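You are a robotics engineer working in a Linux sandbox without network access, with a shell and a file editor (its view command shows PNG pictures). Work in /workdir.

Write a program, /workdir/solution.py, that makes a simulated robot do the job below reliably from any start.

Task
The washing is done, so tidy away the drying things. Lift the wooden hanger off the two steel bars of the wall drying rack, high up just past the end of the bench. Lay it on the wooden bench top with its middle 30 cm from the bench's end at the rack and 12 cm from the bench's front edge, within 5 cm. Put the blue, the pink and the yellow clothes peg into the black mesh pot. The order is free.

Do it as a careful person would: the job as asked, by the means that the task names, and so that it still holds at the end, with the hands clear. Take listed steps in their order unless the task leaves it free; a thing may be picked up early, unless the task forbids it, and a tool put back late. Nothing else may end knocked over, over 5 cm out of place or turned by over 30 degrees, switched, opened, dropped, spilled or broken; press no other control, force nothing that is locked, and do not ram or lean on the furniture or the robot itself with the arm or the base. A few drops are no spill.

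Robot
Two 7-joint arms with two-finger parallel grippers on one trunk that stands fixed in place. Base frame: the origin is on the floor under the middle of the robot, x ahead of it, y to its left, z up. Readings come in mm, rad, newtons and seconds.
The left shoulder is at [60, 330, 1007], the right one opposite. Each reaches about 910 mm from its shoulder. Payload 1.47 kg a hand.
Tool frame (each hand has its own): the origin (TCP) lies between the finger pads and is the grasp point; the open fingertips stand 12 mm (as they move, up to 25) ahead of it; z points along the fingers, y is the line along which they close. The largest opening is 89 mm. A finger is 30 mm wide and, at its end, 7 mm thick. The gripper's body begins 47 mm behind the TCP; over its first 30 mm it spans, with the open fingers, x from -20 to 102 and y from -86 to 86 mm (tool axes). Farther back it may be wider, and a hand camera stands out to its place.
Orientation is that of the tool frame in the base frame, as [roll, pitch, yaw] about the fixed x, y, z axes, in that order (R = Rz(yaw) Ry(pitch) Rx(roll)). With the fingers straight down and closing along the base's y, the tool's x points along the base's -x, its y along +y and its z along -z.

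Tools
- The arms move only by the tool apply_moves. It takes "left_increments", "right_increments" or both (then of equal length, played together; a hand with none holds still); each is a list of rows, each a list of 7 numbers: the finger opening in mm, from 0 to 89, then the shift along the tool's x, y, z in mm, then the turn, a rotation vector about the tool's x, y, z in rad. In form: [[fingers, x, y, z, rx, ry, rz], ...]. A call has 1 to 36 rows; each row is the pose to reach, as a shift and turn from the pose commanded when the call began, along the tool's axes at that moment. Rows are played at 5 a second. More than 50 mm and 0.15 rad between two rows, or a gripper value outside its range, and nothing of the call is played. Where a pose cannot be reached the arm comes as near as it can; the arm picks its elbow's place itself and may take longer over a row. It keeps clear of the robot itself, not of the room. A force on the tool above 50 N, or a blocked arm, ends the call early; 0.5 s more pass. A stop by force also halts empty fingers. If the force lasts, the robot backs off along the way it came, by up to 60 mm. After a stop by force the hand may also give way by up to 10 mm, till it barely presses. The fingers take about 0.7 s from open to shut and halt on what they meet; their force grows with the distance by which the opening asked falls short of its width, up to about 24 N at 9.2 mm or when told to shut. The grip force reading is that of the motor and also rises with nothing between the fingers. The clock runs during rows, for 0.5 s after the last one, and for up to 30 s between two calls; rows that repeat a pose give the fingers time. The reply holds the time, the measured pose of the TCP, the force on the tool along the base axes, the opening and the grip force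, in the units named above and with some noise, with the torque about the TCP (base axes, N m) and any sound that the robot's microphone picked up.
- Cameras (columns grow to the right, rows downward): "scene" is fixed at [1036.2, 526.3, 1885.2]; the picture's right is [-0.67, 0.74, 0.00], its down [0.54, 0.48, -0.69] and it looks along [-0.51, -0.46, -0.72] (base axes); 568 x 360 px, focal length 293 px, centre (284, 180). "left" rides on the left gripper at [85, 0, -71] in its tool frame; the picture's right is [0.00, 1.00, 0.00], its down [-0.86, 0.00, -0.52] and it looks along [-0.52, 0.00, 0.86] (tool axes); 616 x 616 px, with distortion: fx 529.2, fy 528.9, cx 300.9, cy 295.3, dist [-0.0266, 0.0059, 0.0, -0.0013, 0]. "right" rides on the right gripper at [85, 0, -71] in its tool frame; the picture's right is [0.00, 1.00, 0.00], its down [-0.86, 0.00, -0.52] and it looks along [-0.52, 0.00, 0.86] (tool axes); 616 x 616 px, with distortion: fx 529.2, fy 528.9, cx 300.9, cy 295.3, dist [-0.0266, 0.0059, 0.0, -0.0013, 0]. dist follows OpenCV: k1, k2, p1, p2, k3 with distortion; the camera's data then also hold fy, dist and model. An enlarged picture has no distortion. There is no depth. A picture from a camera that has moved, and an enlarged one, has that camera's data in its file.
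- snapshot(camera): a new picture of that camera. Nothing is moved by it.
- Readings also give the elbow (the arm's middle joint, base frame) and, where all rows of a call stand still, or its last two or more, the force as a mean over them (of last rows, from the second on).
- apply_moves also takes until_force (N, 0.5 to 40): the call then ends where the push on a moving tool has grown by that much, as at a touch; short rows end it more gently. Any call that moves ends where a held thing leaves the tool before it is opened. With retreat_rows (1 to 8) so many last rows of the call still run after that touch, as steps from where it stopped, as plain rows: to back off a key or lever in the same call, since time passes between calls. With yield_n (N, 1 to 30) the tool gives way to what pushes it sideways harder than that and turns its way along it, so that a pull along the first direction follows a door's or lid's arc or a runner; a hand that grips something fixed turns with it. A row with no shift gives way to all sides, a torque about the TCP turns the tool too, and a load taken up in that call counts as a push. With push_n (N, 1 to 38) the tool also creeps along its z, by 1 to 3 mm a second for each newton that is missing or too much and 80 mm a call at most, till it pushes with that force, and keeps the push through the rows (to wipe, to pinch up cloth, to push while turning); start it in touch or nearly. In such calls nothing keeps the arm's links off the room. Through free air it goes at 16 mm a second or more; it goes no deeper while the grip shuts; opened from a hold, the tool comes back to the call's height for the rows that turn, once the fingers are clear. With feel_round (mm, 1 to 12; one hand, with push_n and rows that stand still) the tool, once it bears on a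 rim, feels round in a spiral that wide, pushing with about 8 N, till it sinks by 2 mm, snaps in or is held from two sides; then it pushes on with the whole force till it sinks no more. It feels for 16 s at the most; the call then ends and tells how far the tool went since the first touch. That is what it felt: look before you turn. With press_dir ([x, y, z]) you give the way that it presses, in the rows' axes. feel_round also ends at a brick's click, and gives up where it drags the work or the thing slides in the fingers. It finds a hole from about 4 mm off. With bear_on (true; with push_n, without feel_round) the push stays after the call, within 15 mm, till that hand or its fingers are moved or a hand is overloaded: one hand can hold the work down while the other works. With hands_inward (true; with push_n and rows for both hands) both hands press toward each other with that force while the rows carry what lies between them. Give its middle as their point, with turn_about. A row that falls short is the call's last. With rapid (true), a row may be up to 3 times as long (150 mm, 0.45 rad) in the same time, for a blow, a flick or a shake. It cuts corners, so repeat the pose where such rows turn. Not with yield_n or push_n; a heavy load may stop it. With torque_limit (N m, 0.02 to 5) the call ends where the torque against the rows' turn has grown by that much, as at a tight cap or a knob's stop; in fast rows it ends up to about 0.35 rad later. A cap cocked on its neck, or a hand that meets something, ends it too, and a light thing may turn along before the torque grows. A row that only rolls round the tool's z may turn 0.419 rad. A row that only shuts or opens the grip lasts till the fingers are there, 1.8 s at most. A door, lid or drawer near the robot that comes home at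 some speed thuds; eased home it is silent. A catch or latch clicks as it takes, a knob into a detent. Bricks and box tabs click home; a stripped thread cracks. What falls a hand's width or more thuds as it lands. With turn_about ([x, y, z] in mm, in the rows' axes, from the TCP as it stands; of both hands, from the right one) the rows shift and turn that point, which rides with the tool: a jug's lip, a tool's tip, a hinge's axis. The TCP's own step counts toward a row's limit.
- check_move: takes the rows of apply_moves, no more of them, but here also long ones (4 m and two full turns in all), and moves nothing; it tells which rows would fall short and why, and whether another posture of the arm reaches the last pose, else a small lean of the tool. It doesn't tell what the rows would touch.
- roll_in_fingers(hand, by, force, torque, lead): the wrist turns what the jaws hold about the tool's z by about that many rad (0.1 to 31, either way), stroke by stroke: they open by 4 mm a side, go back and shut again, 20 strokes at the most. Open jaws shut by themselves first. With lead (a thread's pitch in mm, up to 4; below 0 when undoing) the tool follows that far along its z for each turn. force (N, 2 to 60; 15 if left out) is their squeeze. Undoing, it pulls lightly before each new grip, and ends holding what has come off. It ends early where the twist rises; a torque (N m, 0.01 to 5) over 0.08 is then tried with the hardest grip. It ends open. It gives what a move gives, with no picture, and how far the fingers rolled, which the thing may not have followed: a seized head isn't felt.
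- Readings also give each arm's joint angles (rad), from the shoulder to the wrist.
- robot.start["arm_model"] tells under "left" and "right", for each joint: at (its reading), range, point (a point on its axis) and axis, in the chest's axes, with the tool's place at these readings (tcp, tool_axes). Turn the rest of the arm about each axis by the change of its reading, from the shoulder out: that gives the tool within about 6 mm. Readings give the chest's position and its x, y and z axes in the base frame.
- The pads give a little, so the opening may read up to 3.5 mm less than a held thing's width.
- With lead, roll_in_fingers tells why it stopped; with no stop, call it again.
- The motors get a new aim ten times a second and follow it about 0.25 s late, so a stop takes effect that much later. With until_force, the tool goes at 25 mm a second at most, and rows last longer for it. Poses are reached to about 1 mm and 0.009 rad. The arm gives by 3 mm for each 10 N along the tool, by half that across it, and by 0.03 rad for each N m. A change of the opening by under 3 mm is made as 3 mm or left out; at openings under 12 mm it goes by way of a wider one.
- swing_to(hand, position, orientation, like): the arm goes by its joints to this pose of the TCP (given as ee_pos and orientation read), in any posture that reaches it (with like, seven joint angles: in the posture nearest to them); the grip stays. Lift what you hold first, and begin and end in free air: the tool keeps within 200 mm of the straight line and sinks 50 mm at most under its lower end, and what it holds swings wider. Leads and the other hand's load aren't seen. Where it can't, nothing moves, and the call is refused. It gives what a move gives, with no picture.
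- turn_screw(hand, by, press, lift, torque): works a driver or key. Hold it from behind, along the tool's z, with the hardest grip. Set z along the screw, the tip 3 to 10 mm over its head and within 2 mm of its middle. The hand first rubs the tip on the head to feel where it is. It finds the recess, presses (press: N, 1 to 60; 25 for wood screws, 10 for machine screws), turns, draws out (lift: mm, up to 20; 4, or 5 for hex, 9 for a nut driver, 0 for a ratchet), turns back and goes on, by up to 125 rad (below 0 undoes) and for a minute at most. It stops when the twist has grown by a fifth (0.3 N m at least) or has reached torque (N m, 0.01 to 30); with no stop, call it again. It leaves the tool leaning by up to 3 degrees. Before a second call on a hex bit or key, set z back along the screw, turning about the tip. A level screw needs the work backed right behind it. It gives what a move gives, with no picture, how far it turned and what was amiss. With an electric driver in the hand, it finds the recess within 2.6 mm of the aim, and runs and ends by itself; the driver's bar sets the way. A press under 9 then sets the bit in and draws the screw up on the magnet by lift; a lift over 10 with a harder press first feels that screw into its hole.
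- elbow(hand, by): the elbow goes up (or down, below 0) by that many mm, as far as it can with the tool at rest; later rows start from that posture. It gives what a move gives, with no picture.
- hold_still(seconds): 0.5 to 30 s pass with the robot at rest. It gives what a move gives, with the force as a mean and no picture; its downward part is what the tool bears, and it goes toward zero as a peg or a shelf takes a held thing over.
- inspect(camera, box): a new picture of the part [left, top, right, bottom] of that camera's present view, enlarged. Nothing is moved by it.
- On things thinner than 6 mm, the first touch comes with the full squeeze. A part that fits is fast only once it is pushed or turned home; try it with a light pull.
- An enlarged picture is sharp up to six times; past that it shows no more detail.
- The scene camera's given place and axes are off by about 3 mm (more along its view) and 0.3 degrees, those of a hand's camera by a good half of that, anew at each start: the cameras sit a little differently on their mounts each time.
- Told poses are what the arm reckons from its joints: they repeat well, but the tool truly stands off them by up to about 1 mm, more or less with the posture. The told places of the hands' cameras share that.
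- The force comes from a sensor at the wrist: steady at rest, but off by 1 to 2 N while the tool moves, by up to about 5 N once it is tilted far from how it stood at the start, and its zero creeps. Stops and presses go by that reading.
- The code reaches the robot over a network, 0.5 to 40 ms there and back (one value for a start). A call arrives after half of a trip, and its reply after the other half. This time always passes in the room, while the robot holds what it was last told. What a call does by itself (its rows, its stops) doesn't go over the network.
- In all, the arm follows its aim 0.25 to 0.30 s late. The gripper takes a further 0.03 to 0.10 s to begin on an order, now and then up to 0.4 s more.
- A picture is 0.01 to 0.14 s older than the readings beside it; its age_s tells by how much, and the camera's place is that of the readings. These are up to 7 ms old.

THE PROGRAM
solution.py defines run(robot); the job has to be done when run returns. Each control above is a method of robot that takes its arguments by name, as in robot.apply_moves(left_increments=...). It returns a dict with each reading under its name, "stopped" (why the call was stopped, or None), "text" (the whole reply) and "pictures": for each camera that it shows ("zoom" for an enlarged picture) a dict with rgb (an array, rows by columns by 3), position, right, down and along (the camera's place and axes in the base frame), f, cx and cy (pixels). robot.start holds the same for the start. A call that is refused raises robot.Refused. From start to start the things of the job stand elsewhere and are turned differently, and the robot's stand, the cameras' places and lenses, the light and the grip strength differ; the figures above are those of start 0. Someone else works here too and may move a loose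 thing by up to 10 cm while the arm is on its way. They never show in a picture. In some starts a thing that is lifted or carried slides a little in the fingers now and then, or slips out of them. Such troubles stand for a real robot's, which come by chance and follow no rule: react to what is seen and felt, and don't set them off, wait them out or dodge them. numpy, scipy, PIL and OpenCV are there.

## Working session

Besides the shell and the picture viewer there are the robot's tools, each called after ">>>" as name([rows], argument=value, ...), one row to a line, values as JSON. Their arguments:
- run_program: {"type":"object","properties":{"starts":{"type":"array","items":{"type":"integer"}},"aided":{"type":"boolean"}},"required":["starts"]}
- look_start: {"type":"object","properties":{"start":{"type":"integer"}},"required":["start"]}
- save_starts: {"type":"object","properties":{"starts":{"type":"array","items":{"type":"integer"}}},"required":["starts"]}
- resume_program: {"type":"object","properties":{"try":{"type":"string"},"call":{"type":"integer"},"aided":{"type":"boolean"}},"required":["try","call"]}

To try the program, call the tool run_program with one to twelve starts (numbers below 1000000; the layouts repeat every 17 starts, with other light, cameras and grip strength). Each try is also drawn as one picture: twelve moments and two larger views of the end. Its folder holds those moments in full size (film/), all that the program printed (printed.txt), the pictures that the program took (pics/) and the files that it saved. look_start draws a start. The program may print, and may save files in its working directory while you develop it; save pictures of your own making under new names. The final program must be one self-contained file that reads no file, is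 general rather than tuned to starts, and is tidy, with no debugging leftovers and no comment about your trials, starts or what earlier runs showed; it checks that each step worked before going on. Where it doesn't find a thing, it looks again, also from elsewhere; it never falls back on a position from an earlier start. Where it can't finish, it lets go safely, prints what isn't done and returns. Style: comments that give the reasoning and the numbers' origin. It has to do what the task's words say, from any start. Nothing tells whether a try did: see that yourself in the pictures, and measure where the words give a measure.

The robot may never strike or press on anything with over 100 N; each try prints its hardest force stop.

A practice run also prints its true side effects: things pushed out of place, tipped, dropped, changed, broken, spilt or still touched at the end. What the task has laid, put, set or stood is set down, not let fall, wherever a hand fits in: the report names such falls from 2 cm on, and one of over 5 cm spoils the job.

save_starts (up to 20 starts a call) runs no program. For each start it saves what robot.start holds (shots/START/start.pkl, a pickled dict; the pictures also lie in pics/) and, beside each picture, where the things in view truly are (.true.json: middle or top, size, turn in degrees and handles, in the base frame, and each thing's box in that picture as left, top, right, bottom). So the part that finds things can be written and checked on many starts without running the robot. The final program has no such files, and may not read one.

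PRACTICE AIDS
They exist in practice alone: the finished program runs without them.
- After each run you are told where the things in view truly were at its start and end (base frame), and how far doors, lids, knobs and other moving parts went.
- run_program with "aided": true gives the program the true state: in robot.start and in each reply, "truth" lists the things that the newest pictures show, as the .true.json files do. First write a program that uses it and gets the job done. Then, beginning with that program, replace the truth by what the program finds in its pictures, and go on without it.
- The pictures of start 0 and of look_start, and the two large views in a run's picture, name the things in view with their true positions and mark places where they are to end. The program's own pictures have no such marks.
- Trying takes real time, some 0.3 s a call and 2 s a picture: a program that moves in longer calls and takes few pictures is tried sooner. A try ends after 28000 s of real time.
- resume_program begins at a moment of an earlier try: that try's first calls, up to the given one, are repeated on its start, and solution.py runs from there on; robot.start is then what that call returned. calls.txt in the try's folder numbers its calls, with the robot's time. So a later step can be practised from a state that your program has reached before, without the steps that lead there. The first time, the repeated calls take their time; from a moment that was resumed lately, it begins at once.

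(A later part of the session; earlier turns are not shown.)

>>> run_program(starts=[3000,3001,3002,3003,3008,3009,3010,3011,3012,3013,3014,3015])

```text
start 3000: the program ran to its end; ended at 195 s after 98 calls; force stops 0; side effects: none; picture: runs/016_start3000/film.png
truly, at the start (base frame, mm): clothes peg middle [487.0, 87.0, 855.0], turned 123.0 degrees; pen pot middle [817.0, 253.0, 899.0], turned 122.0 degrees; clothes peg middle [641.0, 313.0, 855.0], turned -67.0 degrees; clothes peg middle [684.0, 206.0, 855.0], turned 74.0 degrees; wooden hanger middle [397.0, -345.0, 1444.0], turned -45.0 degrees; folding bench right end top [576.0, 131.0, 850.0], turned -135.0 degrees; press heat dial middle [638.0, -239.0, 920.0], turned to 0.0 degrees (shut 0.0, open 210.0); press plug middle [822.0, -511.0, 1000.0], turned -135.0 degrees; press cord middle [795.0, -481.0, 883.0]
truly, at the end (base frame, mm): clothes peg middle [823.0, 258.0, 859.0], turned 170.0 degrees; pen pot middle [817.0, 253.0, 899.0], turned 122.0 degrees; clothes peg middle [818.0, 261.0, 870.0], turned -14.0 degrees; clothes peg middle [813.0, 240.0, 872.0], turned -21.0 degrees; wooden hanger middle [569.0, 125.0, 856.0], turned 46.0 degrees; folding bench right end top [576.0, 131.0, 850.0], turned -135.0 degrees; press heat dial middle [638.0, -239.0, 920.0], turned to 0.0 degrees (shut 0.0, open 210.0); press plug middle [822.0, -511.0, 1000.0], turned -135.0 degrees
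truly, parts that move: press heat dial turns from 0 (shut) to 210 (open) degrees: 0 at the start, 0 to 0 on the way, 0 at the end; press head turns from 0 (shut) to 62 (open) degrees: 61.9 at the start, 61.9 to 61.9 on the way, 61.9 at the end; brushes drawer slides from 0 (shut) to 336 (open) mm: 0 at the start, 0 to 0 on the way, 0 at the end
Done: the pegs are in the pot, and the hanger lies 7 mm from its goal.

start 3001: the program ran to its end; ended at 192 s after 98 calls; force stops 0; side effects: none; picture: runs/016_start3001/film.png
truly, at the start (base frame, mm): clothes peg middle [697.0, 344.0, 855.0], turned 163.0 degrees; pen pot middle [740.0, 213.0, 899.0], turned 175.0 degrees; clothes peg middle [605.0, 120.0, 855.0], turned -105.0 degrees; clothes peg middle [602.0, 292.0, 855.0], turned 171.0 degrees; wooden hanger middle [361.0, -381.0, 1444.0], turned -45.0 degrees; folding bench right end top [541.0, 95.0, 850.0], turned -135.0 degrees; press heat dial middle [602.0, -274.0, 920.0], turned to 0.0 degrees (shut 0.0, open 210.0); press cord middle [759.0, -516.0, 883.0]
truly, at the end (base frame, mm): clothes peg middle [732.0, 222.0, 895.0], turned -2.0 degrees; pen pot middle [740.0, 213.0, 899.0], turned 175.0 degrees; clothes peg middle [738.0, 214.0, 859.0], turned -23.0 degrees; clothes peg middle [747.0, 208.0, 870.0], turned -131.0 degrees; wooden hanger middle [533.0, 87.0, 856.0], turned 40.0 degrees; folding bench right end top [541.0, 95.0, 850.0], turned -135.0 degrees
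truly, parts that move: press heat dial turns from 0 (shut) to 210 (open) degrees: 0 at the start, 0 to 0 on the way, 0 at the end; press head turns from 0 (shut) to 62 (open) degrees: 61.9 at the start, 61.9 to 61.9 on the way, 61.9 at the end; brushes drawer slides from 0 (shut) to 336 (open) mm: 0 at the start, 0 to 0 on the way, 0 at the end
Done: the pegs are in the pot, and the hanger lies 6 mm from its goal.

start 3002: the program ran to its end; ended at 199 s after 99 calls; force stops 0; side effects: none; picture: runs/016_start3002/film.png
truly, at the start (base frame, mm): clothes peg middle [689.0, 373.0, 855.0], turned -107.0 degrees; pen pot middle [717.0, 229.0, 899.0], turned 125.0 degrees; clothes peg middle [419.0, 74.0, 855.0], turned 179.0 degrees; clothes peg middle [611.0, 211.0, 855.0], turned -57.0 degrees; wooden hanger middle [397.0, -345.0, 1444.0], turned -45.0 degrees; folding bench right end top [576.0, 131.0, 850.0], turned -135.0 degrees; press heat dial middle [638.0, -239.0, 920.0], turned to 0.0 degrees (shut 0.0, open 210.0); press plug middle [822.0, -511.0, 1000.0], turned -135.0 degrees; press cord middle [795.0, -481.0, 883.0]
truly, at the end (base frame, mm): clothes peg middle [724.0, 238.0, 875.0], turned 150.0 degrees; pen pot middle [717.0, 229.0, 899.0], turned 125.0 degrees; clothes peg middle [721.0, 233.0, 859.0], turned 173.0 degrees; clothes peg middle [711.0, 218.0, 873.0], turned -25.0 degrees; wooden hanger middle [573.0, 121.0, 856.0], turned 24.0 degrees; folding bench right end top [576.0, 131.0, 850.0], turned -135.0 degrees; press heat dial middle [638.0, -239.0, 920.0], turned to 0.0 degrees (shut 0.0, open 210.0); press plug middle [822.0, -511.0, 1000.0], turned -135.0 degrees
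truly, parts that move: press heat dial turns from 0 (shut) to 210 (open) degrees: 0 at the start, 0 to 0 on the way, 0 at the end; brushes drawer slides from 0 (shut) to 336 (open) mm: 0 at the start, 0 to 0 on the way, 0 at the end
Done: the pegs are in the pot, and the hanger lies 7 mm from its goal.

start 3003: the program ran to its end; ended at 201 s after 99 calls; force stops 0; side effects: none; picture: runs/016_start3003/film.png
truly, at the start (base frame, mm): clothes peg middle [584.0, 127.0, 855.0], turned -117.0 degrees; pen pot middle [732.0, 245.0, 899.0], turned 121.0 degrees; clothes peg middle [611.0, 264.0, 855.0], turned -97.0 degrees; clothes peg middle [506.0, 0.0, 855.0], turned -125.0 degrees; wooden hanger middle [397.0, -345.0, 1444.0], turned -45.0 degrees; folding bench right end top [576.0, 131.0, 850.0], turned -135.0 degrees; press heat dial middle [638.0, -239.0, 920.0], turned to 0.0 degrees (shut 0.0, open 210.0); press plug middle [822.0, -511.0, 1000.0], turned -135.0 degrees; press cord middle [795.0, -481.0, 883.0]
truly, at the end (base frame, mm): clothes peg middle [732.0, 248.0, 859.0], turned 170.0 degrees; pen pot middle [732.0, 245.0, 899.0], turned 121.0 degrees; clothes peg middle [735.0, 243.0, 881.0], turned 174.0 degrees; clothes peg middle [733.0, 247.0, 870.0], turned 165.0 degrees; wooden hanger middle [572.0, 121.0, 856.0], turned 33.0 degrees; folding bench right end top [576.0, 131.0, 850.0], turned -135.0 degrees; press heat dial middle [638.0, -239.0, 920.0], turned to 0.0 degrees (shut 0.0, open 210.0); press plug middle [822.0, -511.0, 1000.0], turned -135.0 degrees
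truly, parts that move: press heat dial turns from 0 (shut) to 210 (open) degrees: 0 at the start, 0 to 0 on the way, 0 at the end; press head turns from 0 (shut) to 62 (open) degrees: 61.9 at the start, 61.9 to 61.9 on the way, 61.9 at the end; softener drawer slides from 0 (shut) to 336 (open) mm: 0 at the start, 0 to 0 on the way, 0 at the end; brushes drawer slides from 0 (shut) to 336 (open) mm: 0 at the start, 0 to 0 on the way, 0 at the end
Done: the pegs are in the pot, and the hanger lies 6 mm from its goal.

start 3008: the program ran to its end; ended at 194 s after 99 calls; force stops 0; side effects: none; picture: runs/016_start3008/film.png
truly, at the start (base frame, mm): clothes peg middle [553.0, 156.0, 855.0], turned -56.0 degrees; pen pot middle [727.0, 314.0, 899.0], turned -164.0 degrees; clothes peg middle [576.0, -81.0, 855.0], turned 129.0 degrees; clothes peg middle [490.0, -50.0, 855.0], turned 143.0 degrees; wooden hanger middle [397.0, -416.0, 1444.0], turned -45.0 degrees; folding bench right end top [576.0, 60.0, 850.0], turned -135.0 degrees; press heat dial middle [638.0, -310.0, 920.0], turned to 0.0 degrees (shut 0.0, open 210.0); press head middle [902.0, -237.0, 1138.0], turned to 61.9 degrees (shut 0.0, open 62.0); linen press middle [877.0, -212.0, 915.0], turned -135.0 degrees
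truly, at the end (base frame, mm): clothes peg middle [731.0, 323.0, 859.0], turned -34.0 degrees; pen pot middle [728.0, 314.0, 899.0], turned -164.0 degrees; clothes peg middle [725.0, 312.0, 870.0], turned -134.0 degrees; clothes peg middle [728.0, 305.0, 880.0], turned 162.0 degrees; wooden hanger middle [574.0, 48.0, 856.0], turned 45.0 degrees; folding bench right end top [576.0, 60.0, 850.0], turned -135.0 degrees; press heat dial middle [638.0, -310.0, 920.0], turned to 0.0 degrees (shut 0.0, open 210.0)
truly, parts that move: press heat dial turns from 0 (shut) to 210 (open) degrees: 0 at the start, 0 to 0 on the way, 0 at the end; press head turns from 0 (shut) to 62 (open) degrees: 61.9 at the start, 61.9 to 61.9 on the way, 61.9 at the end; brushes drawer slides from 0 (shut) to 336 (open) mm: 0 at the start, 0 to 0 on the way, 0 at the end; softener drawer slides from 0 (shut) to 336 (open) mm: 0 at the start, 0 to 0 on the way, 0 at the end
Done: the pegs are in the pot, and the hanger lies 8 mm from its goal.

start 3009: the program ran to its end; ended at 194 s after 100 calls; force stops 0; side effects: none; picture: runs/016_start3009/film.png
truly, at the start (base frame, mm): clothes peg middle [563.0, 161.0, 855.0], turned -148.0 degrees; pen pot middle [663.0, 332.0, 899.0], turned 151.0 degrees; clothes peg middle [593.0, 233.0, 855.0], turned -39.0 degrees; clothes peg middle [540.0, 65.0, 855.0], turned -41.0 degrees; wooden hanger middle [397.0, -345.0, 1444.0], turned -45.0 degrees; folding bench right end top [576.0, 131.0, 850.0], turned -135.0 degrees; press heat dial middle [638.0, -239.0, 920.0], turned to 0.0 degrees (shut 0.0, open 210.0); press cord middle [795.0, -481.0, 883.0]
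truly, at the end (base frame, mm): clothes peg middle [666.0, 335.0, 859.0], turned 147.0 degrees; pen pot middle [663.0, 332.0, 899.0], turned 151.0 degrees; clothes peg middle [663.0, 333.0, 881.0], turned -6.0 degrees; clothes peg middle [659.0, 328.0, 870.0], turned 46.0 degrees; wooden hanger middle [572.0, 125.0, 856.0], turned 46.0 degrees; folding bench right end top [576.0, 131.0, 850.0], turned -135.0 degrees; press heat dial middle [638.0, -239.0, 920.0], turned to 0.0 degrees (shut 0.0, open 210.0)
truly, parts that move: press heat dial turns from 0 (shut) to 210 (open) degrees: 0 at the start, 0 to 0 on the way, 0 at the end; softener drawer slides from 0 (shut) to 336 (open) mm: 0 at the start, 0 to 0 on the way, 0 at the end; press head turns from 0 (shut) to 62 (open) degrees: 61.9 at the start, 61.9 to 61.9 on the way, 61.9 at the end; brushes drawer slides from 0 (shut) to 336 (open) mm: 0 at the start, 0 to 0 on the way, 0 at the end
Done: the pegs are in the pot, and the hanger lies 6 mm from its goal.

start 3010: the program ran to its end; ended at 197 s after 98 calls; force stops 0; side effects: none; picture: runs/016_start3010/film.png
truly, at the start (base frame, mm): clothes peg middle [580.0, 216.0, 855.0], turned -151.0 degrees; pen pot middle [729.0, 325.0, 899.0], turned 146.0 degrees; clothes peg middle [555.0, 128.0, 855.0], turned 33.0 degrees; clothes peg middle [559.0, 33.0, 855.0], turned -106.0 degrees; wooden hanger middle [432.0, -310.0, 1444.0], turned -45.0 degrees; folding bench right end top [612.0, 166.0, 850.0], turned -135.0 degrees; press heat dial middle [673.0, -204.0, 920.0], turned to 0.0 degrees (shut 0.0, open 210.0)
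truly, at the end (base frame, mm): clothes peg middle [727.0, 333.0, 881.0], turned -146.0 degrees; pen pot middle [729.0, 325.0, 899.0], turned 146.0 degrees; clothes peg middle [729.0, 324.0, 859.0], turned 10.0 degrees; clothes peg middle [732.0, 325.0, 870.0], turned -59.0 degrees; wooden hanger middle [610.0, 155.0, 856.0], turned 45.0 degrees; folding bench right end top [612.0, 166.0, 850.0], turned -135.0 degrees
truly, parts that move: press heat dial turns from 0 (shut) to 210 (open) degrees: 0 at the start, 0 to 0 on the way, 0 at the end; brushes drawer slides from 0 (shut) to 336 (open) mm: 0 at the start, 0 to 0 on the way, 0 at the end; softener drawer slides from 0 (shut) to 336 (open) mm: 0 at the start, 0 to 0 on the way, 0 at the end; press head turns from 0 (shut) to 62 (open) degrees: 61.9 at the start, 61.9 to 61.9 on the way, 61.9 at the end
Done: the pegs are in the pot, and the hanger lies 7 mm from its goal.

start 3011: the program ran to its end; ended at 197 s after 98 calls; force stops 0; side effects: none; picture: runs/016_start3011/film.png
truly, at the start (base frame, mm): clothes peg middle [454.0, 76.0, 855.0], turned 37.0 degrees; pen pot middle [703.0, 291.0, 899.0], turned 161.0 degrees; clothes peg middle [523.0, -21.0, 855.0], turned -152.0 degrees; clothes peg middle [733.0, 151.0, 855.0], turned -4.0 degrees; wooden hanger middle [397.0, -345.0, 1444.0], turned -45.0 degrees; folding bench right end top [576.0, 131.0, 850.0], turned -135.0 degrees; press heat dial middle [638.0, -239.0, 920.0], turned to 0.0 degrees (shut 0.0, open 210.0); press plug middle [822.0, -511.0, 1000.0], turned -135.0 degrees; press cord middle [795.0, -481.0, 883.0]
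truly, at the end (base frame, mm): clothes peg middle [705.0, 286.0, 859.0], turned 9.0 degrees; pen pot middle [703.0, 291.0, 899.0], turned 161.0 degrees; clothes peg middle [709.0, 298.0, 870.0], turned 159.0 degrees; clothes peg middle [702.0, 291.0, 881.0], turned -10.0 degrees; wooden hanger middle [569.0, 124.0, 856.0], turned 46.0 degrees; folding bench right end top [576.0, 131.0, 850.0], turned -135.0 degrees; press heat dial middle [638.0, -239.0, 920.0], turned to 0.0 degrees (shut 0.0, open 210.0); press plug middle [822.0, -511.0, 1000.0], turned -135.0 degrees
truly, parts that move: press heat dial turns from 0 (shut) to 210 (open) degrees: 0 at the start, 0 to 0 on the way, 0 at the end; press head turns from 0 (shut) to 62 (open) degrees: 61.9 at the start, 61.9 to 61.9 on the way, 61.9 at the end; brushes drawer slides from 0 (shut) to 336 (open) mm: 0 at the start, 0 to 0 on the way, 0 at the end
Done: the pegs are in the pot, and the hanger lies 6 mm from its goal.

start 3012: the program ran to its end; ended at 188 s after 99 calls; force stops 0; side effects: none; picture: runs/016_start3012/film.png
truly, at the start (base frame, mm): clothes peg middle [613.0, 29.0, 855.0], turned 111.0 degrees; pen pot middle [781.0, 207.0, 899.0], turned -172.0 degrees; clothes peg middle [556.0, 200.0, 855.0], turned -45.0 degrees; clothes peg middle [511.0, -56.0, 855.0], turned -31.0 degrees; wooden hanger middle [397.0, -345.0, 1444.0], turned -45.0 degrees; folding bench right end top [576.0, 131.0, 850.0], turned -135.0 degrees; press heat dial middle [638.0, -239.0, 920.0], turned to 0.0 degrees (shut 0.0, open 210.0); press plug middle [822.0, -511.0, 1000.0], turned -135.0 degrees; press cord middle [795.0, -481.0, 883.0]
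truly, at the end (base frame, mm): clothes peg middle [780.0, 209.0, 859.0], turned 75.0 degrees; pen pot middle [781.0, 207.0, 899.0], turned -172.0 degrees; clothes peg middle [783.0, 211.0, 881.0], turned -22.0 degrees; clothes peg middle [780.0, 197.0, 870.0], turned 12.0 degrees; wooden hanger middle [575.0, 126.0, 856.0], turned 21.0 degrees; folding bench right end top [576.0, 131.0, 850.0], turned -135.0 degrees; press heat dial middle [638.0, -239.0, 920.0], turned to 0.0 degrees (shut 0.0, open 210.0); press plug middle [822.0, -511.0, 1000.0], turned -135.0 degrees
truly, parts that move: press heat dial turns from 0 (shut) to 210 (open) degrees: 0 at the start, 0 to 0 on the way, 0 at the end; press head turns from 0 (shut) to 62 (open) degrees: 61.9 at the start, 61.9 to 61.9 on the way, 61.9 at the end; brushes drawer slides from 0 (shut) to 336 (open) mm: 0 at the start, 0 to 0 on the way, 0 at the end
Done: the pegs are in the pot, and the hanger lies 7 mm from its goal.

start 3013: the program ran to its end; ended at 198 s after 98 calls; force stops 0; side effects: none; picture: runs/016_start3013/film.png
truly, at the start (base frame, mm): clothes peg middle [663.0, 318.0, 855.0], turned 68.0 degrees; pen pot middle [735.0, 219.0, 899.0], turned 160.0 degrees; clothes peg middle [540.0, 169.0, 855.0], turned 81.0 degrees; clothes peg middle [596.0, 141.0, 855.0], turned 50.0 degrees; wooden hanger middle [397.0, -345.0, 1444.0], turned -45.0 degrees; folding bench right end top [576.0, 131.0, 850.0], turned -135.0 degrees; press heat dial middle [638.0, -239.0, 920.0], turned to 0.0 degrees (shut 0.0, open 210.0); press cord middle [795.0, -481.0, 883.0]
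truly, at the end (base frame, mm): clothes peg middle [737.0, 218.0, 881.0], turned -16.0 degrees; pen pot middle [735.0, 219.0, 899.0], turned 160.0 degrees; clothes peg middle [740.0, 223.0, 859.0], turned 150.0 degrees; clothes peg middle [733.0, 218.0, 870.0], turned -129.0 degrees; wooden hanger middle [575.0, 123.0, 856.0], turned 27.0 degrees; folding bench right end top [576.0, 131.0, 850.0], turned -135.0 degrees; press heat dial middle [638.0, -239.0, 920.0], turned to 0.0 degrees (shut 0.0, open 210.0)
truly, parts that move: press heat dial turns from 0 (shut) to 210 (open) degrees: 0 at the start, 0 to 0 on the way, 0 at the end; press head turns from 0 (shut) to 62 (open) degrees: 61.9 at the start, 61.9 to 61.9 on the way, 61.9 at the end; brushes drawer slides from 0 (shut) to 336 (open) mm: 0 at the start, 0 to 0 on the way, 0 at the end
Done: the pegs are in the pot, and the hanger lies 7 mm from its goal.

start 3014: the program ran to its end; ended at 201 s after 99 calls; force stops 0; side effects: none; picture: runs/016_start3014/film.png
truly, at the start (base frame, mm): clothes peg middle [587.0, 74.0, 855.0], turned -26.0 degrees; pen pot middle [744.0, 392.0, 899.0], turned 0.0 degrees; clothes peg middle [791.0, 230.0, 855.0], turned -78.0 degrees; clothes peg middle [404.0, 89.0, 855.0], turned -139.0 degrees; wooden hanger middle [432.0, -310.0, 1444.0], turned -45.0 degrees; folding bench right end top [612.0, 166.0, 850.0], turned -135.0 degrees; press heat dial middle [673.0, -204.0, 920.0], turned to 0.0 degrees (shut 0.0, open 210.0)
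truly, at the end (base frame, mm): clothes peg middle [745.0, 401.0, 864.0], turned -6.0 degrees; pen pot middle [744.0, 392.0, 899.0], turned 0.0 degrees; clothes peg middle [739.0, 383.0, 875.0], turned -23.0 degrees; clothes peg middle [747.0, 384.0, 859.0], turned -172.0 degrees; wooden hanger middle [606.0, 156.0, 856.0], turned 45.0 degrees; folding bench right end top [612.0, 166.0, 850.0], turned -135.0 degrees; press heat dial middle [673.0, -204.0, 920.0], turned to 0.0 degrees (shut 0.0, open 210.0); press plug middle [857.0, -475.0, 1000.0], turned -135.0 degrees; press cord middle [830.0, -446.0, 883.0]
truly, parts that move: press heat dial turns from 0 (shut) to 210 (open) degrees: 0 at the start, 0 to 0 on the way, 0 at the end; press head turns from 0 (shut) to 62 (open) degrees: 61.9 at the start, 61.9 to 61.9 on the way, 61.9 at the end; softener drawer slides from 0 (shut) to 336 (open) mm: 0 at the start, 0 to 0 on the way, 0 at the end; brushes drawer slides from 0 (shut) to 336 (open) mm: 0 at the start, 0 to 0 on the way, 0 at the end
Done: the pegs are in the pot, and the hanger lies 6 mm from its goal.

start 3015: the program ran to its end; ended at 191 s after 98 calls; force stops 0; side effects: none; picture: runs/016_start3015/film.png
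truly, at the start (base frame, mm): clothes peg middle [675.0, 145.0, 855.0], turned 177.0 degrees; pen pot middle [739.0, 244.0, 899.0], turned -8.0 degrees; clothes peg middle [564.0, 183.0, 855.0], turned 67.0 degrees; clothes peg middle [423.0, 1.0, 855.0], turned -137.0 degrees; wooden hanger middle [361.0, -381.0, 1444.0], turned -45.0 degrees; folding bench right end top [541.0, 95.0, 850.0], turned -135.0 degrees; press heat dial middle [602.0, -274.0, 920.0], turned to 0.0 degrees (shut 0.0, open 210.0); press plug middle [786.0, -546.0, 1000.0], turned -135.0 degrees; press cord middle [759.0, -516.0, 883.0]
truly, at the end (base frame, mm): clothes peg middle [737.0, 244.0, 870.0], turned 174.0 degrees; pen pot middle [739.0, 244.0, 899.0], turned -8.0 degrees; clothes peg middle [735.0, 251.0, 881.0], turned 0.0 degrees; clothes peg middle [742.0, 244.0, 859.0], turned 173.0 degrees; wooden hanger middle [538.0, 87.0, 856.0], turned 46.0 degrees; folding bench right end top [541.0, 95.0, 850.0], turned -135.0 degrees; press heat dial middle [602.0, -274.0, 920.0], turned to 0.0 degrees (shut 0.0, open 210.0); press plug middle [786.0, -546.0, 1000.0], turned -135.0 degrees
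truly, parts that move: press heat dial turns from 0 (shut) to 210 (open) degrees: 0 at the start, 0 to 0 on the way, 0 at the end; press head turns from 0 (shut) to 62 (open) degrees: 61.9 at the start, 61.9 to 61.9 on the way, 61.9 at the end; brushes drawer slides from 0 (shut) to 336 (open) mm: 0 at the start, 0 to 0 on the way, 0 at the end
The hanger: it slipped out of the fingers.
Done: the pegs are in the pot, and the hanger lies 8 mm from its goal.
```

```bash
cd /workdir && grep -B14 -A6 "left the tool" runs/016_start3015/log.txt | cut -c1-260 | head -80; cat runs/016_start3015/printed.txt | tail -20
```

```text
      [81] t158.1 r n8 [ 300.2 -338.3 1506.2] op29.3 F[-0.1, -0.1, -0.6] q[-0.017, -0.318, 0.279, 0.773, -0.447, 2.047, 0.192] 
      [82] snap right
   fit_hanger (1.00, [ 362.4 -376.2 1486.4] rot[ -9.9   0.7 -45.2])  (0.0s)
   hanger_in_hand [37.9 13.9 63.8] rot[154.  -40.8  36.8]  (0.0s)
   laying_pose [500.6  24.8 875.9] rot[180.  -47.2  72.2]  (0.6s)
      [83] t164.4 r n24 [ 280.3  -40.8 1317.2] op29.3 F[0.6, -0.3, -0.4] q[0.611, -0.693, 0.154, 1.881, 0.182, 1.274, -0.239] 
      [84] t168.9 r n20 [ 499.7   26.2 1011.4] op29.3 F[-0.1, -0.1, -0.6] q[0.925, -0.031, -0.34, 2.192, 1.068, 0.539, -1.504] 
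      [85] snap right
      [86] snap right
   fit_hanger (0.87, [534.5  90.6 991.1] rot[ 0.1  1.  45.2])  (0.0s)
   hanger_in_hand [33.9 13.2 66.7] rot[153.7 -41.9  37.3]  (0.0s)
   laying_pose [501.1  25.  876.2] rot[179.1 -48.1  72.8]  (0.5s)
      [87] t170.9 r n3 [ 501.1   24.3 1011.3] op29.3 F[-0.1, -0.1, -0.4] q[0.925, -0.033, -0.342, 2.197, 1.098, 0.532, -1.541] 
>> set_down
      [88] t174.2 r n6 [501.  25. 939.] op0.0 F[0.3, -0.4, 0.1] q[0.908, 0.099, -0.319, 2.222, 1.401, 0.504, -1.845] stopped in row 3 (right hand): the held thing left the tool; the commanded pose is now the
The hanger: it slipped out of the fingers.
>> survey
      [89] t178.4 r n18 [ 429.4 -329.5 1045.1] op0.0 F[0.3, 0.0, 0.2] q[0.29, -0.384, -0.243, 2.183, -0.089, 1.333, 0.084] 
      [90] t183.9 l n24 [ 305.6  -20.2 1274.5] op32.3 F[0.3, -0.1, 0.0] q[0.19, -0.552, 0.504, 1.777, 0.305, 1.309, -0.075] 
      [91] t184.6 l n1 [ 307.1  -20.3 1276. ] op32.3 F[0.3, -0.1, 0.1] q[0.188, -0.545, 0.506, 1.768, 0.304, 1.311, -0.075] 
      [92] snap left
The hanger: it slipped out of the fingers.
Done: the pegs are in the pot, and the hanger lies 8 mm from its goal.
```

```bash
cd /workdir && cat build.sh && ./build.sh && wc solution.py && sed -n 1,330p solution.py
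```

```text
#!/bin/bash
cd /workdir
cat src/1_base.py src/2_see.py src/3_arm.py src/4_job.py > solution.py
if [ "$1" = dev ]; then cat dev.py $2 >> solution.py; fi
python3 -c "import solution" && wc -l solution.py
1200 solution.py
 1200  7492 61111 solution.py
"""Put three clothes pegs into the mesh pot, then lay the hanger from the rack on the bench.

The left hand measures the bench and clears the pegs, which may lie where the hanger is to go.
The right hand, which starts beneath the rack, then fetches the hanger. Each thing is found in the
hand cameras' pictures, looked at once more just before it is touched, and checked afterwards.

Lengths are in mm; a pose is a 4 x 4 matrix. The bench frame has its origin on the bench top, at
the corner of the front edge and the rack end: x runs toward the wall, y along the front edge.
"""
import itertools
from collections import Counter, namedtuple
from contextlib import contextmanager, suppress

import cv2
import numpy as np
from scipy.optimize import least_squares
from scipy.spatial.distance import cdist
from scipy.spatial.transform import Rotation

UP = np.array([0.0, 0.0, 1.0])

# The furniture as boxes (lowest and highest corner) in the bench frame, triangulated from pictures.
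# Where the bench stands relative to the robot is measured each time.
BENCH_HEIGHT = 850.0
BENCH = ((0, 0, -BENCH_HEIGHT), (760, 1500, 0))
FURNITURE = (((325, 50, 0), (740, 640, 67)),             # the press, its dial and its open lid
             ((400, 60, 0), (740, 130, 78)),
             ((465, 100, 0), (740, 600, 490)),
             ((201, -737, 578), (217, -61, 594)),        # the rack's two bars and the arm that bears them
             ((463, -737, 578), (479, -61, 594)),
             ((170, -80, 562), (760, -64, 578)))
RACK_CORNER = np.array([170.0, -61.0, 586.0])            # the part that the right arm has to go round
RACK_MIDDLE = np.array([340.0, -160.0, 595.0])           # between the bars' free ends, just over them

# The task: 12 cm from the front edge, 30 cm from the end, within 5 cm.
HANGER_GOAL = np.array([120.0, 300.0])
HANGER_TOLERANCE = 50.0
COLOURS = ("blue", "pink", "yellow")

# The things' own sizes, measured in pictures.
POT_RADIUS, POT_HEIGHT = 40.0, 98.0
PEG_HEIGHT = 10.0
PEG_BOX = ((-30, -14, 0), (30, 14, 28))                  # however it lies
HANGER_THICKNESS = 11.0
# Half of the hanger's wooden bow. The origin is the middle of the hanger's bounding box, x runs
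# along the trouser bar and y toward the hook.
BOW_OUTER = np.array([(0, 25.5), (10, 25), (30, 18.4), (45, 10.4), (60, 2), (120, -31), (172, -58)])
BOW_INNER = np.array([(0, -14), (20, -14.5), (35, -17), (48, -21), (60, -27), (120, -57.4), (162, -77)])
TROUSER_BAR_Y, TROUSER_BAR_RADIUS, TROUSER_BAR_END = -89.0, 4.0, 163.0


class Trouble(Exception):
    """A step did not work out; the message says how."""


class Slipped(Trouble):
    """The held thing has left the fingers."""


# ---------------------------------------------------------------- poses

def pose(position=(0, 0, 0), turn=(0, 0, 0)):
    """The pose with this position and rotation vector."""
    matrix = np.eye(4)
    matrix[:3, :3] = cv2.Rodrigues(np.array(turn, float))[0]
    matrix[:3, 3] = position
    return matrix


def turn_of(matrix):
    return Rotation.from_matrix(matrix[:3, :3]).as_rotvec()


def inverse(matrix):
    return np.linalg.inv(matrix)


def place(matrix, points):
    """Points given in a pose's own axes, in the axes that the pose is given in."""
    return np.asarray(points, float) @ matrix[:3, :3].T + matrix[:3, 3]


def raised(matrix, height):
    return pose(height * UP) @ matrix


def heading(matrix):
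    return np.arctan2(matrix[1, 0], matrix[0, 0])


def gap(first, second):
    """Distance and angle between two poses."""
    step = inverse(first) @ second
    return np.linalg.norm(step[:3, 3]), np.linalg.norm(turn_of(step))


def pointing(azimuth, lean, sideways=0.0):
    """Tool attitude, in degrees: fingers down, camera toward the azimuth, then the fingers swung
    by `lean` toward the camera's side and by `sideways` along their closing line."""
    azimuth, lean, sideways = np.radians([azimuth, lean, sideways])
    return (pose(turn=(0, 0, azimuth)) @ pose(turn=(sideways, 0, 0)) @ pose(turn=(0, -lean, 0))
            @ pose(turn=(np.pi, 0, 0)))


def pinch(azimuth, lean, sideways, depth):
    """Tool pose that pinches the origin, with the pads' lowest corner `depth` below it. An upright
    pad, 30 mm wide, bears with its middle; the more it leans, the nearer to that corner it bears."""
    attitude = pointing(azimuth, lean, sideways)
    corner = place(pointing(azimuth, 0), (lean / 4 - 15, 0, depth - 14 * abs(np.sin(np.radians(sideways)))))
    return pose(corner - place(attitude, (-15, 0, 25))) @ attitude


def grid(*axes):
    return np.stack(np.meshgrid(*axes, indexing="ij"), -1).reshape(-1, len(axes)).astype(float)


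def span(half, step):
    return np.arange(-half, half + step / 2, step)


def circle(radius, height, count):
    angles = np.arange(count) * 2 * np.pi / count
    return np.column_stack([radius * np.cos(angles), radius * np.sin(angles), np.full(count, height)])


def fingertip(opening):
    """How far the tips stand ahead of the TCP. They swing on 55 mm links: 12 mm when wide open,
    25 mm at an opening of 18 mm."""
    return np.sqrt(55.0 ** 2 - (opening / 2 - 9) ** 2) - 30.0


def finger_corners(opening, side):
    """Corners of one finger's pad (30 x 7 mm, 38 mm long) and of the links behind it."""
    tip, half = fingertip(opening), opening / 2
    section = ((half, tip), (half + 7, tip), (half + 12, tip - 30), (half + 32, tip - 58),
               (half + 42, tip - 80), (half, tip - 38))
    return np.array([(x, side * y, z) for y, z in section for x in (-15, 15)])


def hand_points(opening):
    """Points on the hand's skin, in tool axes: the fingers first, then the camera and the body."""
    parts = []
    for side in (-1, 1):
        corners = finger_corners(opening, side)[:10:2]
        outline = np.vstack([np.linspace(a, b, 6) for a, b in zip(corners, corners[1:])])
        parts += [outline + (shift, 0, 0) for shift in (0, 15, 30)]
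    parts.append(grid(np.linspace(-20, 102, 9), span(45, 15), (-47, -77, -110)))
    parts += [circle(62, height, 20) for height in range(-100, -221, -20)]
    return np.vstack(parts)


def box_gap(points, low, high):
    """Distance of each point from a box; below 0 inside it."""
    beyond = np.maximum(np.subtract(low, points), np.subtract(points, high))
    return np.linalg.norm(np.maximum(beyond, 0), axis=1) + np.minimum(beyond.max(1), 0)


# ---------------------------------------------------------------- pictures

WHITE = (-0.14, 0.35)       # redness and blueness of white, grey and black, measured against the wood


def ramp(value, low, high):
    return np.clip((value - low) / (high - low), 0, 1).astype(np.float32)


class View:
    """One picture of a hand camera, with colours made independent of light and exposure."""

    def __init__(self, picture, tool, opening):
        self.camera = picture
        self.position = np.array(picture["position"], float)
        self.axes = np.column_stack([picture["right"], picture["down"], picture["along"]])
        self.log = np.log(cv2.GaussianBlur(picture["rgb"].astype(np.float32), (0, 0), 0.8) + 8)

        covered = np.zeros(self.log.shape[:2], np.uint8)
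        for side in (-1, 1):
            outline = cv2.convexHull(self.project(place(tool, finger_corners(opening, side))).astype(np.int32))
            cv2.fillConvexPoly(covered, outline, 1)
        self.free = cv2.dilate(covered, np.ones((15, 15), np.uint8)) == 0

        # Bench, floor and wall fill the brighter part of any picture and are all beige. Red / green,
        # blue / green and brightness are taken as logarithms, relative to that beige.
        red, green, blue = np.moveaxis(self.log, 2, 0)
        beige = self.free & (green >= np.percentile(green[self.free], 40))
        self.redness, self.blueness, self.light = (
            value - np.median(value[beige]) for value in (red - green, blue - green, green))

    def project(self, points):
        local = (points - self.position) @ self.axes
        depth = np.maximum(local[..., 2], 1.0)
        x, y = np.clip(local[..., 0] / depth, -1.5, 1.5), np.clip(local[..., 1] / depth, -1.5, 1.5)
        k1, k2, p1, p2, k3 = self.camera.get("dist", (0, 0, 0, 0, 0))
        square = x * x + y * y
        scale = 1 + square * (k1 + square * (k2 + square * k3))
        x, y = (x * scale + 2 * p1 * x * y + p2 * (square + 2 * x * x),
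                y * scale + 2 * p2 * x * y + p1 * (square + 2 * y * y))
        focal = self.camera["f"]
        return np.stack([self.camera["cx"] + focal * x,
                         self.camera["cy"] + self.camera.get("fy", focal) * y], -1)

    def on_level(self, pixel, height):
        """Where a pixel's ray meets this height. Distortion, a few pixels, is left out."""
        ray = self.axes @ [pixel[0] - self.camera["cx"], pixel[1] - self.camera["cy"], self.camera["f"]]
        return self.position + ray * (height - self.position[2]) / min(ray[2], -1e-6)

    def sample(self, image, points):
        """The image's values at an n x m array of points; NaN off the picture or on a finger."""
        image = image.astype(np.float32)
        image[~self.free] = np.nan
        return cv2.remap(image, self.project(points).astype(np.float32), None, cv2.INTER_LINEAR,
                         borderMode=cv2.BORDER_CONSTANT, borderValue=(np.nan,) * 3)

    def without_glare(self):
        """Redness and blueness as they would be without the lamp's reflection. It washes all that lies
        level out toward white, by a share that the wood nearby tells."""
        wood = (self.free & (self.light > -0.4) & (np.abs(self.blueness - 0.1) < 0.2)).astype(np.float32)
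        nearby = cv2.blur(wood * self.blueness, (61, 61)) / (cv2.blur(wood, (61, 61)) + 0.02)
        share = np.clip(nearby / WHITE[1], 0, 0.65)
        return [(value - share * white) / (1 - share) for value, white in zip((self.redness, self.blueness), WHITE)]

    def likeness(self, kind, glare=False, shade=False):
        """0 to 1 for each pixel. The ramps lie in the gaps between the things' measured (redness,
        blueness): wood from (0, 0) to (.25, -.15) in shade, blue (-.6, .8), pink (.1, .4), yellow (-.1, -.75)."""
        red, blue = self.without_glare() if glare else (self.redness, self.blueness)
        light = self.light + (1.2 if shade else 0)      # between the fingers a third of the light is left
        if kind == "blue":
            return ramp(blue - red, 0.52, 0.74) * ramp(-red, 0.06, 0.18) * ramp(light + blue, -0.9, -0.5)
        if kind == "pink":
            return ramp(blue + 0.9 * red, 0.17, 0.32) * ramp(red, -0.14, -0.04) * ramp(light + 1.5 * red, -0.75, -0.45)
        if kind == "yellow":
            return ramp(-blue - red, 0.17, 0.35) * ramp(light, -1.3, -0.9)
        if kind == "pot":                       # dark and grey, whereas shade on wood stays warm
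            return ramp(blue - light, 0.5, 1.1)
        # The hanger is dark red-brown; the towel beside it is as red, but lighter.
        wood = ramp(red + 0.5 * blue, 0.1, 0.25) * ramp(-light, 0.5, 0.85)
        return cv2.morphologyEx(wood, cv2.MORPH_CLOSE, np.ones((5, 5), np.uint8))     # fills streaks of gloss


class Pattern:
    """Points on a thing and points just beside it, to be matched against a likeness image."""

    def __init__(self, inside, outside, needed):
        """A match with less than the `needed` share of the points in view is marked down."""
        self.inside, self.points, self.needed = inside, np.vstack([inside, outside]), needed

    def scores(self, view, likeness, frame, shifts, yaw=0.0):
        """How well it matches at each of these shifts in the frame's plane; 1 is perfect."""
        points = place(frame @ pose(turn=(0, 0, yaw)), self.points)
        values = view.sample(likeness, (shifts @ frame[:3, :2].T)[:, None] + points)
        seen, values = ~np.isnan(values), np.nan_to_num(values)
        on, off = (values[:, part].sum(1) / np.maximum(seen[:, part].sum(1), 1)
                   for part in (slice(len(self.inside)), slice(len(self.inside), None)))
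        return (on - off) * np.minimum(1, seen.mean(1) / self.needed) ** 2

    def search(self, view, likeness, frame, shifts, yaws):
        """The best (score, pose) among these shifts and yaws."""
        table = np.array([self.scores(view, likeness, frame, shifts, yaw) for yaw in yaws])
        row, column = np.unravel_index(table.argmax(), table.shape)
        return table.max(), frame @ pose((*shifts[column], 0), (0, 0, yaws[row]))

    def polish(self, view, likeness, frame, reach, degrees):
        """The same search nearby, in steps a sixth of the reach."""
        steps = span(reach, reach / 6)
        yaws = np.radians(span(degrees, degrees / 6)) if degrees else [0.0]
        return self.search(view, likeness, frame, grid(steps, steps), yaws)


def both_sides(points, axis):
    mirror = np.ones(3)
    mirror[axis] = -1
    return np.vstack([points, points * mirror])


def peg_line(xs, ys, zs):
    return both_sides(np.column_stack(np.broadcast_arrays(xs, ys, zs)), 1)


# A peg is a V, 60 mm long, 8 mm wide at its jaws (x = -30) and 27 mm at its handles. Its origin is
# on the surface under its middle. After a fall it may lie on one arm, as a bar 10 mm wide.
PEG_X = np.linspace(-28, 28, 15)
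PEG_EDGE = np.interp(PEG_X, (-30, 30), (4, 13.3))
PEG_FLAT = Pattern(
    np.vstack([peg_line(PEG_X, PEG_EDGE - 1.5, PEG_HEIGHT), peg_line([-9, -6, 6, 9, 12], [4, 4.5, 5.5, 6, 7], PEG_HEIGHT)]),
    np.vstack([peg_line(PEG_X, PEG_EDGE + 5, 6), peg_line([-34, -34, 34, 34, 20, 26], [1, 4, 10, 13, 1, 3], 7)]), 0.9)
PEG_ON_ARM = Pattern(
    peg_line(PEG_X, 2.5, 2 * PEG_EDGE),
    np.vstack([peg_line(PEG_X, 11, PEG_EDGE), peg_line([-35, -38, 36, 39], 2, [4, 4, 14, 14])]), 0.9)


class Peg(namedtuple("Peg", "pose pattern")):
    def skin(self):
        """Points round its upper and its lower face."""
        upper = self.pattern.inside * (1.07, 1.1, 1)
        return place(self.pose, np.vstack([upper, upper * (1, 1, 0)]))


# The pot's mesh lets the bench shine through; its wire rim and its floor are solid black.
POT_RIM = circle(POT_RADIUS - 1.7, POT_HEIGHT - 1.5, 48)
POT_WHOLE = Pattern(np.vstack([POT_RIM, circle(20, 4, 8), circle(33, 4, 24)]),
                    np.vstack([circle(POT_RADIUS + 5, POT_HEIGHT, 48), circle(POT_RADIUS + 6, 0, 24)]), 0.75)
POT_MOUTH = Pattern(POT_RIM, np.vstack([circle(POT_RADIUS + 1.7, POT_HEIGHT - 1.5, 48),
                                        circle(POT_RADIUS - 5.5, POT_HEIGHT - 1.5, 24)]), 0.5)


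def bow_edge(corners, outward, xs):
    """Points on an edge of the bow, with the directions that lead out of the wood."""
    ys, ahead, behind = (np.interp(xs + step, corners[:, 0], corners[:, 1]) for step in (0, 2, -2))
    normals = outward * np.column_stack([behind - ahead, np.full(len(xs), 4.0), np.zeros(len(xs))])
    return (both_sides(np.column_stack([xs, ys, np.zeros(len(xs))]), 0),
            both_sides(normals / np.linalg.norm(normals, axis=1, keepdims=True), 0))


def bar_edge(outward):
    points = grid(span(150, 20), [TROUSER_BAR_Y + outward * TROUSER_BAR_RADIUS], [0])
    return points, np.tile([0.0, outward, 0.0], (len(points), 1))


HANGER_EDGE, HANGER_NORMAL = (np.vstack(part) for part in zip(
    bow_edge(BOW_OUTER, 1, np.arange(8, 168, 8.0)), bow_edge(BOW_INNER, -1, np.arange(4, 150, 8.0)),
    bar_edge(1), bar_edge(-1)))
ON_BOW = HANGER_EDGE[:, 1] > TROUSER_BAR_Y + 10
HANGER = Pattern((HANGER_EDGE - 9 * HANGER_NORMAL)[ON_BOW][::2], (HANGER_EDGE + 11 * HANGER_NORMAL)[ON_BOW][::2], 0.6)
HANGER_POINTS = np.vstack([HANGER_EDGE, circle(23, 0, 12) + (0, 70, 0),       # with hook and tips
                           both_sides(np.array([(176, -60, 0), (167, -78, 0), (TROUSER_BAR_END, -92, 0)]), 0)])


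def bench_corner(views, guess, reach, yaws, step):
    """(score, frame) of the best right-angled corner near the guess, at the bench's height.
```

```bash
cd /workdir && ls runs/016_start3015; tail -25 runs/016_start3015/log.txt | cut -c1-400; tail -15 runs/016_start3015/calls.txt | cut -c1-300
```

```text
calls.txt
film
film.png
log.txt
looks.pkl
pics
printed.txt
solution.py
>> survey
      [89] t178.4 r n18 [ 429.4 -329.5 1045.1] op0.0 F[0.3, 0.0, 0.2] q[0.29, -0.384, -0.243, 2.183, -0.089, 1.333, 0.084] 
      [90] t183.9 l n24 [ 305.6  -20.2 1274.5] op32.3 F[0.3, -0.1, 0.0] q[0.19, -0.552, 0.504, 1.777, 0.305, 1.309, -0.075] 
      [91] t184.6 l n1 [ 307.1  -20.3 1276. ] op32.3 F[0.3, -0.1, 0.1] q[0.188, -0.545, 0.506, 1.768, 0.304, 1.311, -0.075] 
      [92] snap left
      [93] t186.6 l n7 [ 411.8   86.4 1274.4] op32.3 F[0.2, -0.1, -0.2] q[0.164, -0.461, 0.241, 1.775, 0.311, 1.311, -0.375] 
      [94] snap left
      [95] t188.7 l n7 [ 517.   192.8 1275.4] op32.3 F[0.0, -0.1, 0.1] q[0.103, -0.239, 0.03, 1.592, 0.335, 1.344, -0.651] 
      [96] snap left
      [97] t190.7 l n7 [ 622.4  299.5 1275.3] op32.3 F[-0.1, -0.1, -0.2] q[-0.023, 0.162, -0.119, 1.115, 0.44, 1.518, -0.859] 
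      [98] snap left
   find_pot (0.67, [743.  245.4 850. ] rot[  0.    0.  -44.7])  (0.1s)
   find_pot (0.71, [742.2 245.1 850. ] rot[  0.    0.  -44.7])  (0.1s)
   fit_hanger (0.96, [540.7  86.7 855.5] rot[-0.  -0.  46.1])  (0.0s)
   find_hanger (0.96, [540.7  86.7 855.5] rot[-0.  -0.  46.1])  (0.3s)
   fit_hanger (0.89, [540.9  87.2 855.5] rot[-0. -0. 46.])  (0.0s)
   find_hanger (0.89, [540.9  87.2 855.5] rot[-0. -0. 46.])  (0.3s)
   fit_hanger (0.79, [540.6  87.2 855.5] rot[-0.   0.  45.9])  (0.0s)
   find_hanger (0.79, [540.6  87.2 855.5] rot[-0.   0.  45.9])  (0.3s)
   fit_hanger (0.53, [539.8  88.3 855.5] rot[-0.  -0.  45.8])  (0.0s)
   find_hanger (0.53, [539.8  88.3 855.5] rot[-0.  -0.  45.8])  (0.3s)
   fit_hanger (0.79, [540.6  87.2 855.5] rot[-0.   0.  46.1])  (0.0s)
   find_pot (0.67, [743.  245.4 850. ] rot[  0.    0.  -44.7])  (0.1s)
   find_pot (0.71, [742.2 245.1 850. ] rot[  0.    0.  -44.7])  (0.1s)
Done: the pegs are in the pot, and the hanger lies 8 mm from its goal.
84 168.9 s apply_moves
85 169.0 s snapshot
86 169.2 s snapshot
87 170.9 s apply_moves
88 174.2 s apply_moves
89 178.4 s apply_moves
90 183.9 s apply_moves
91 184.6 s apply_moves
92 184.6 s snapshot
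93 186.6 s apply_moves
94 186.7 s snapshot
95 188.7 s apply_moves
96 188.7 s snapshot
97 190.7 s apply_moves
98 190.7 s snapshot
```

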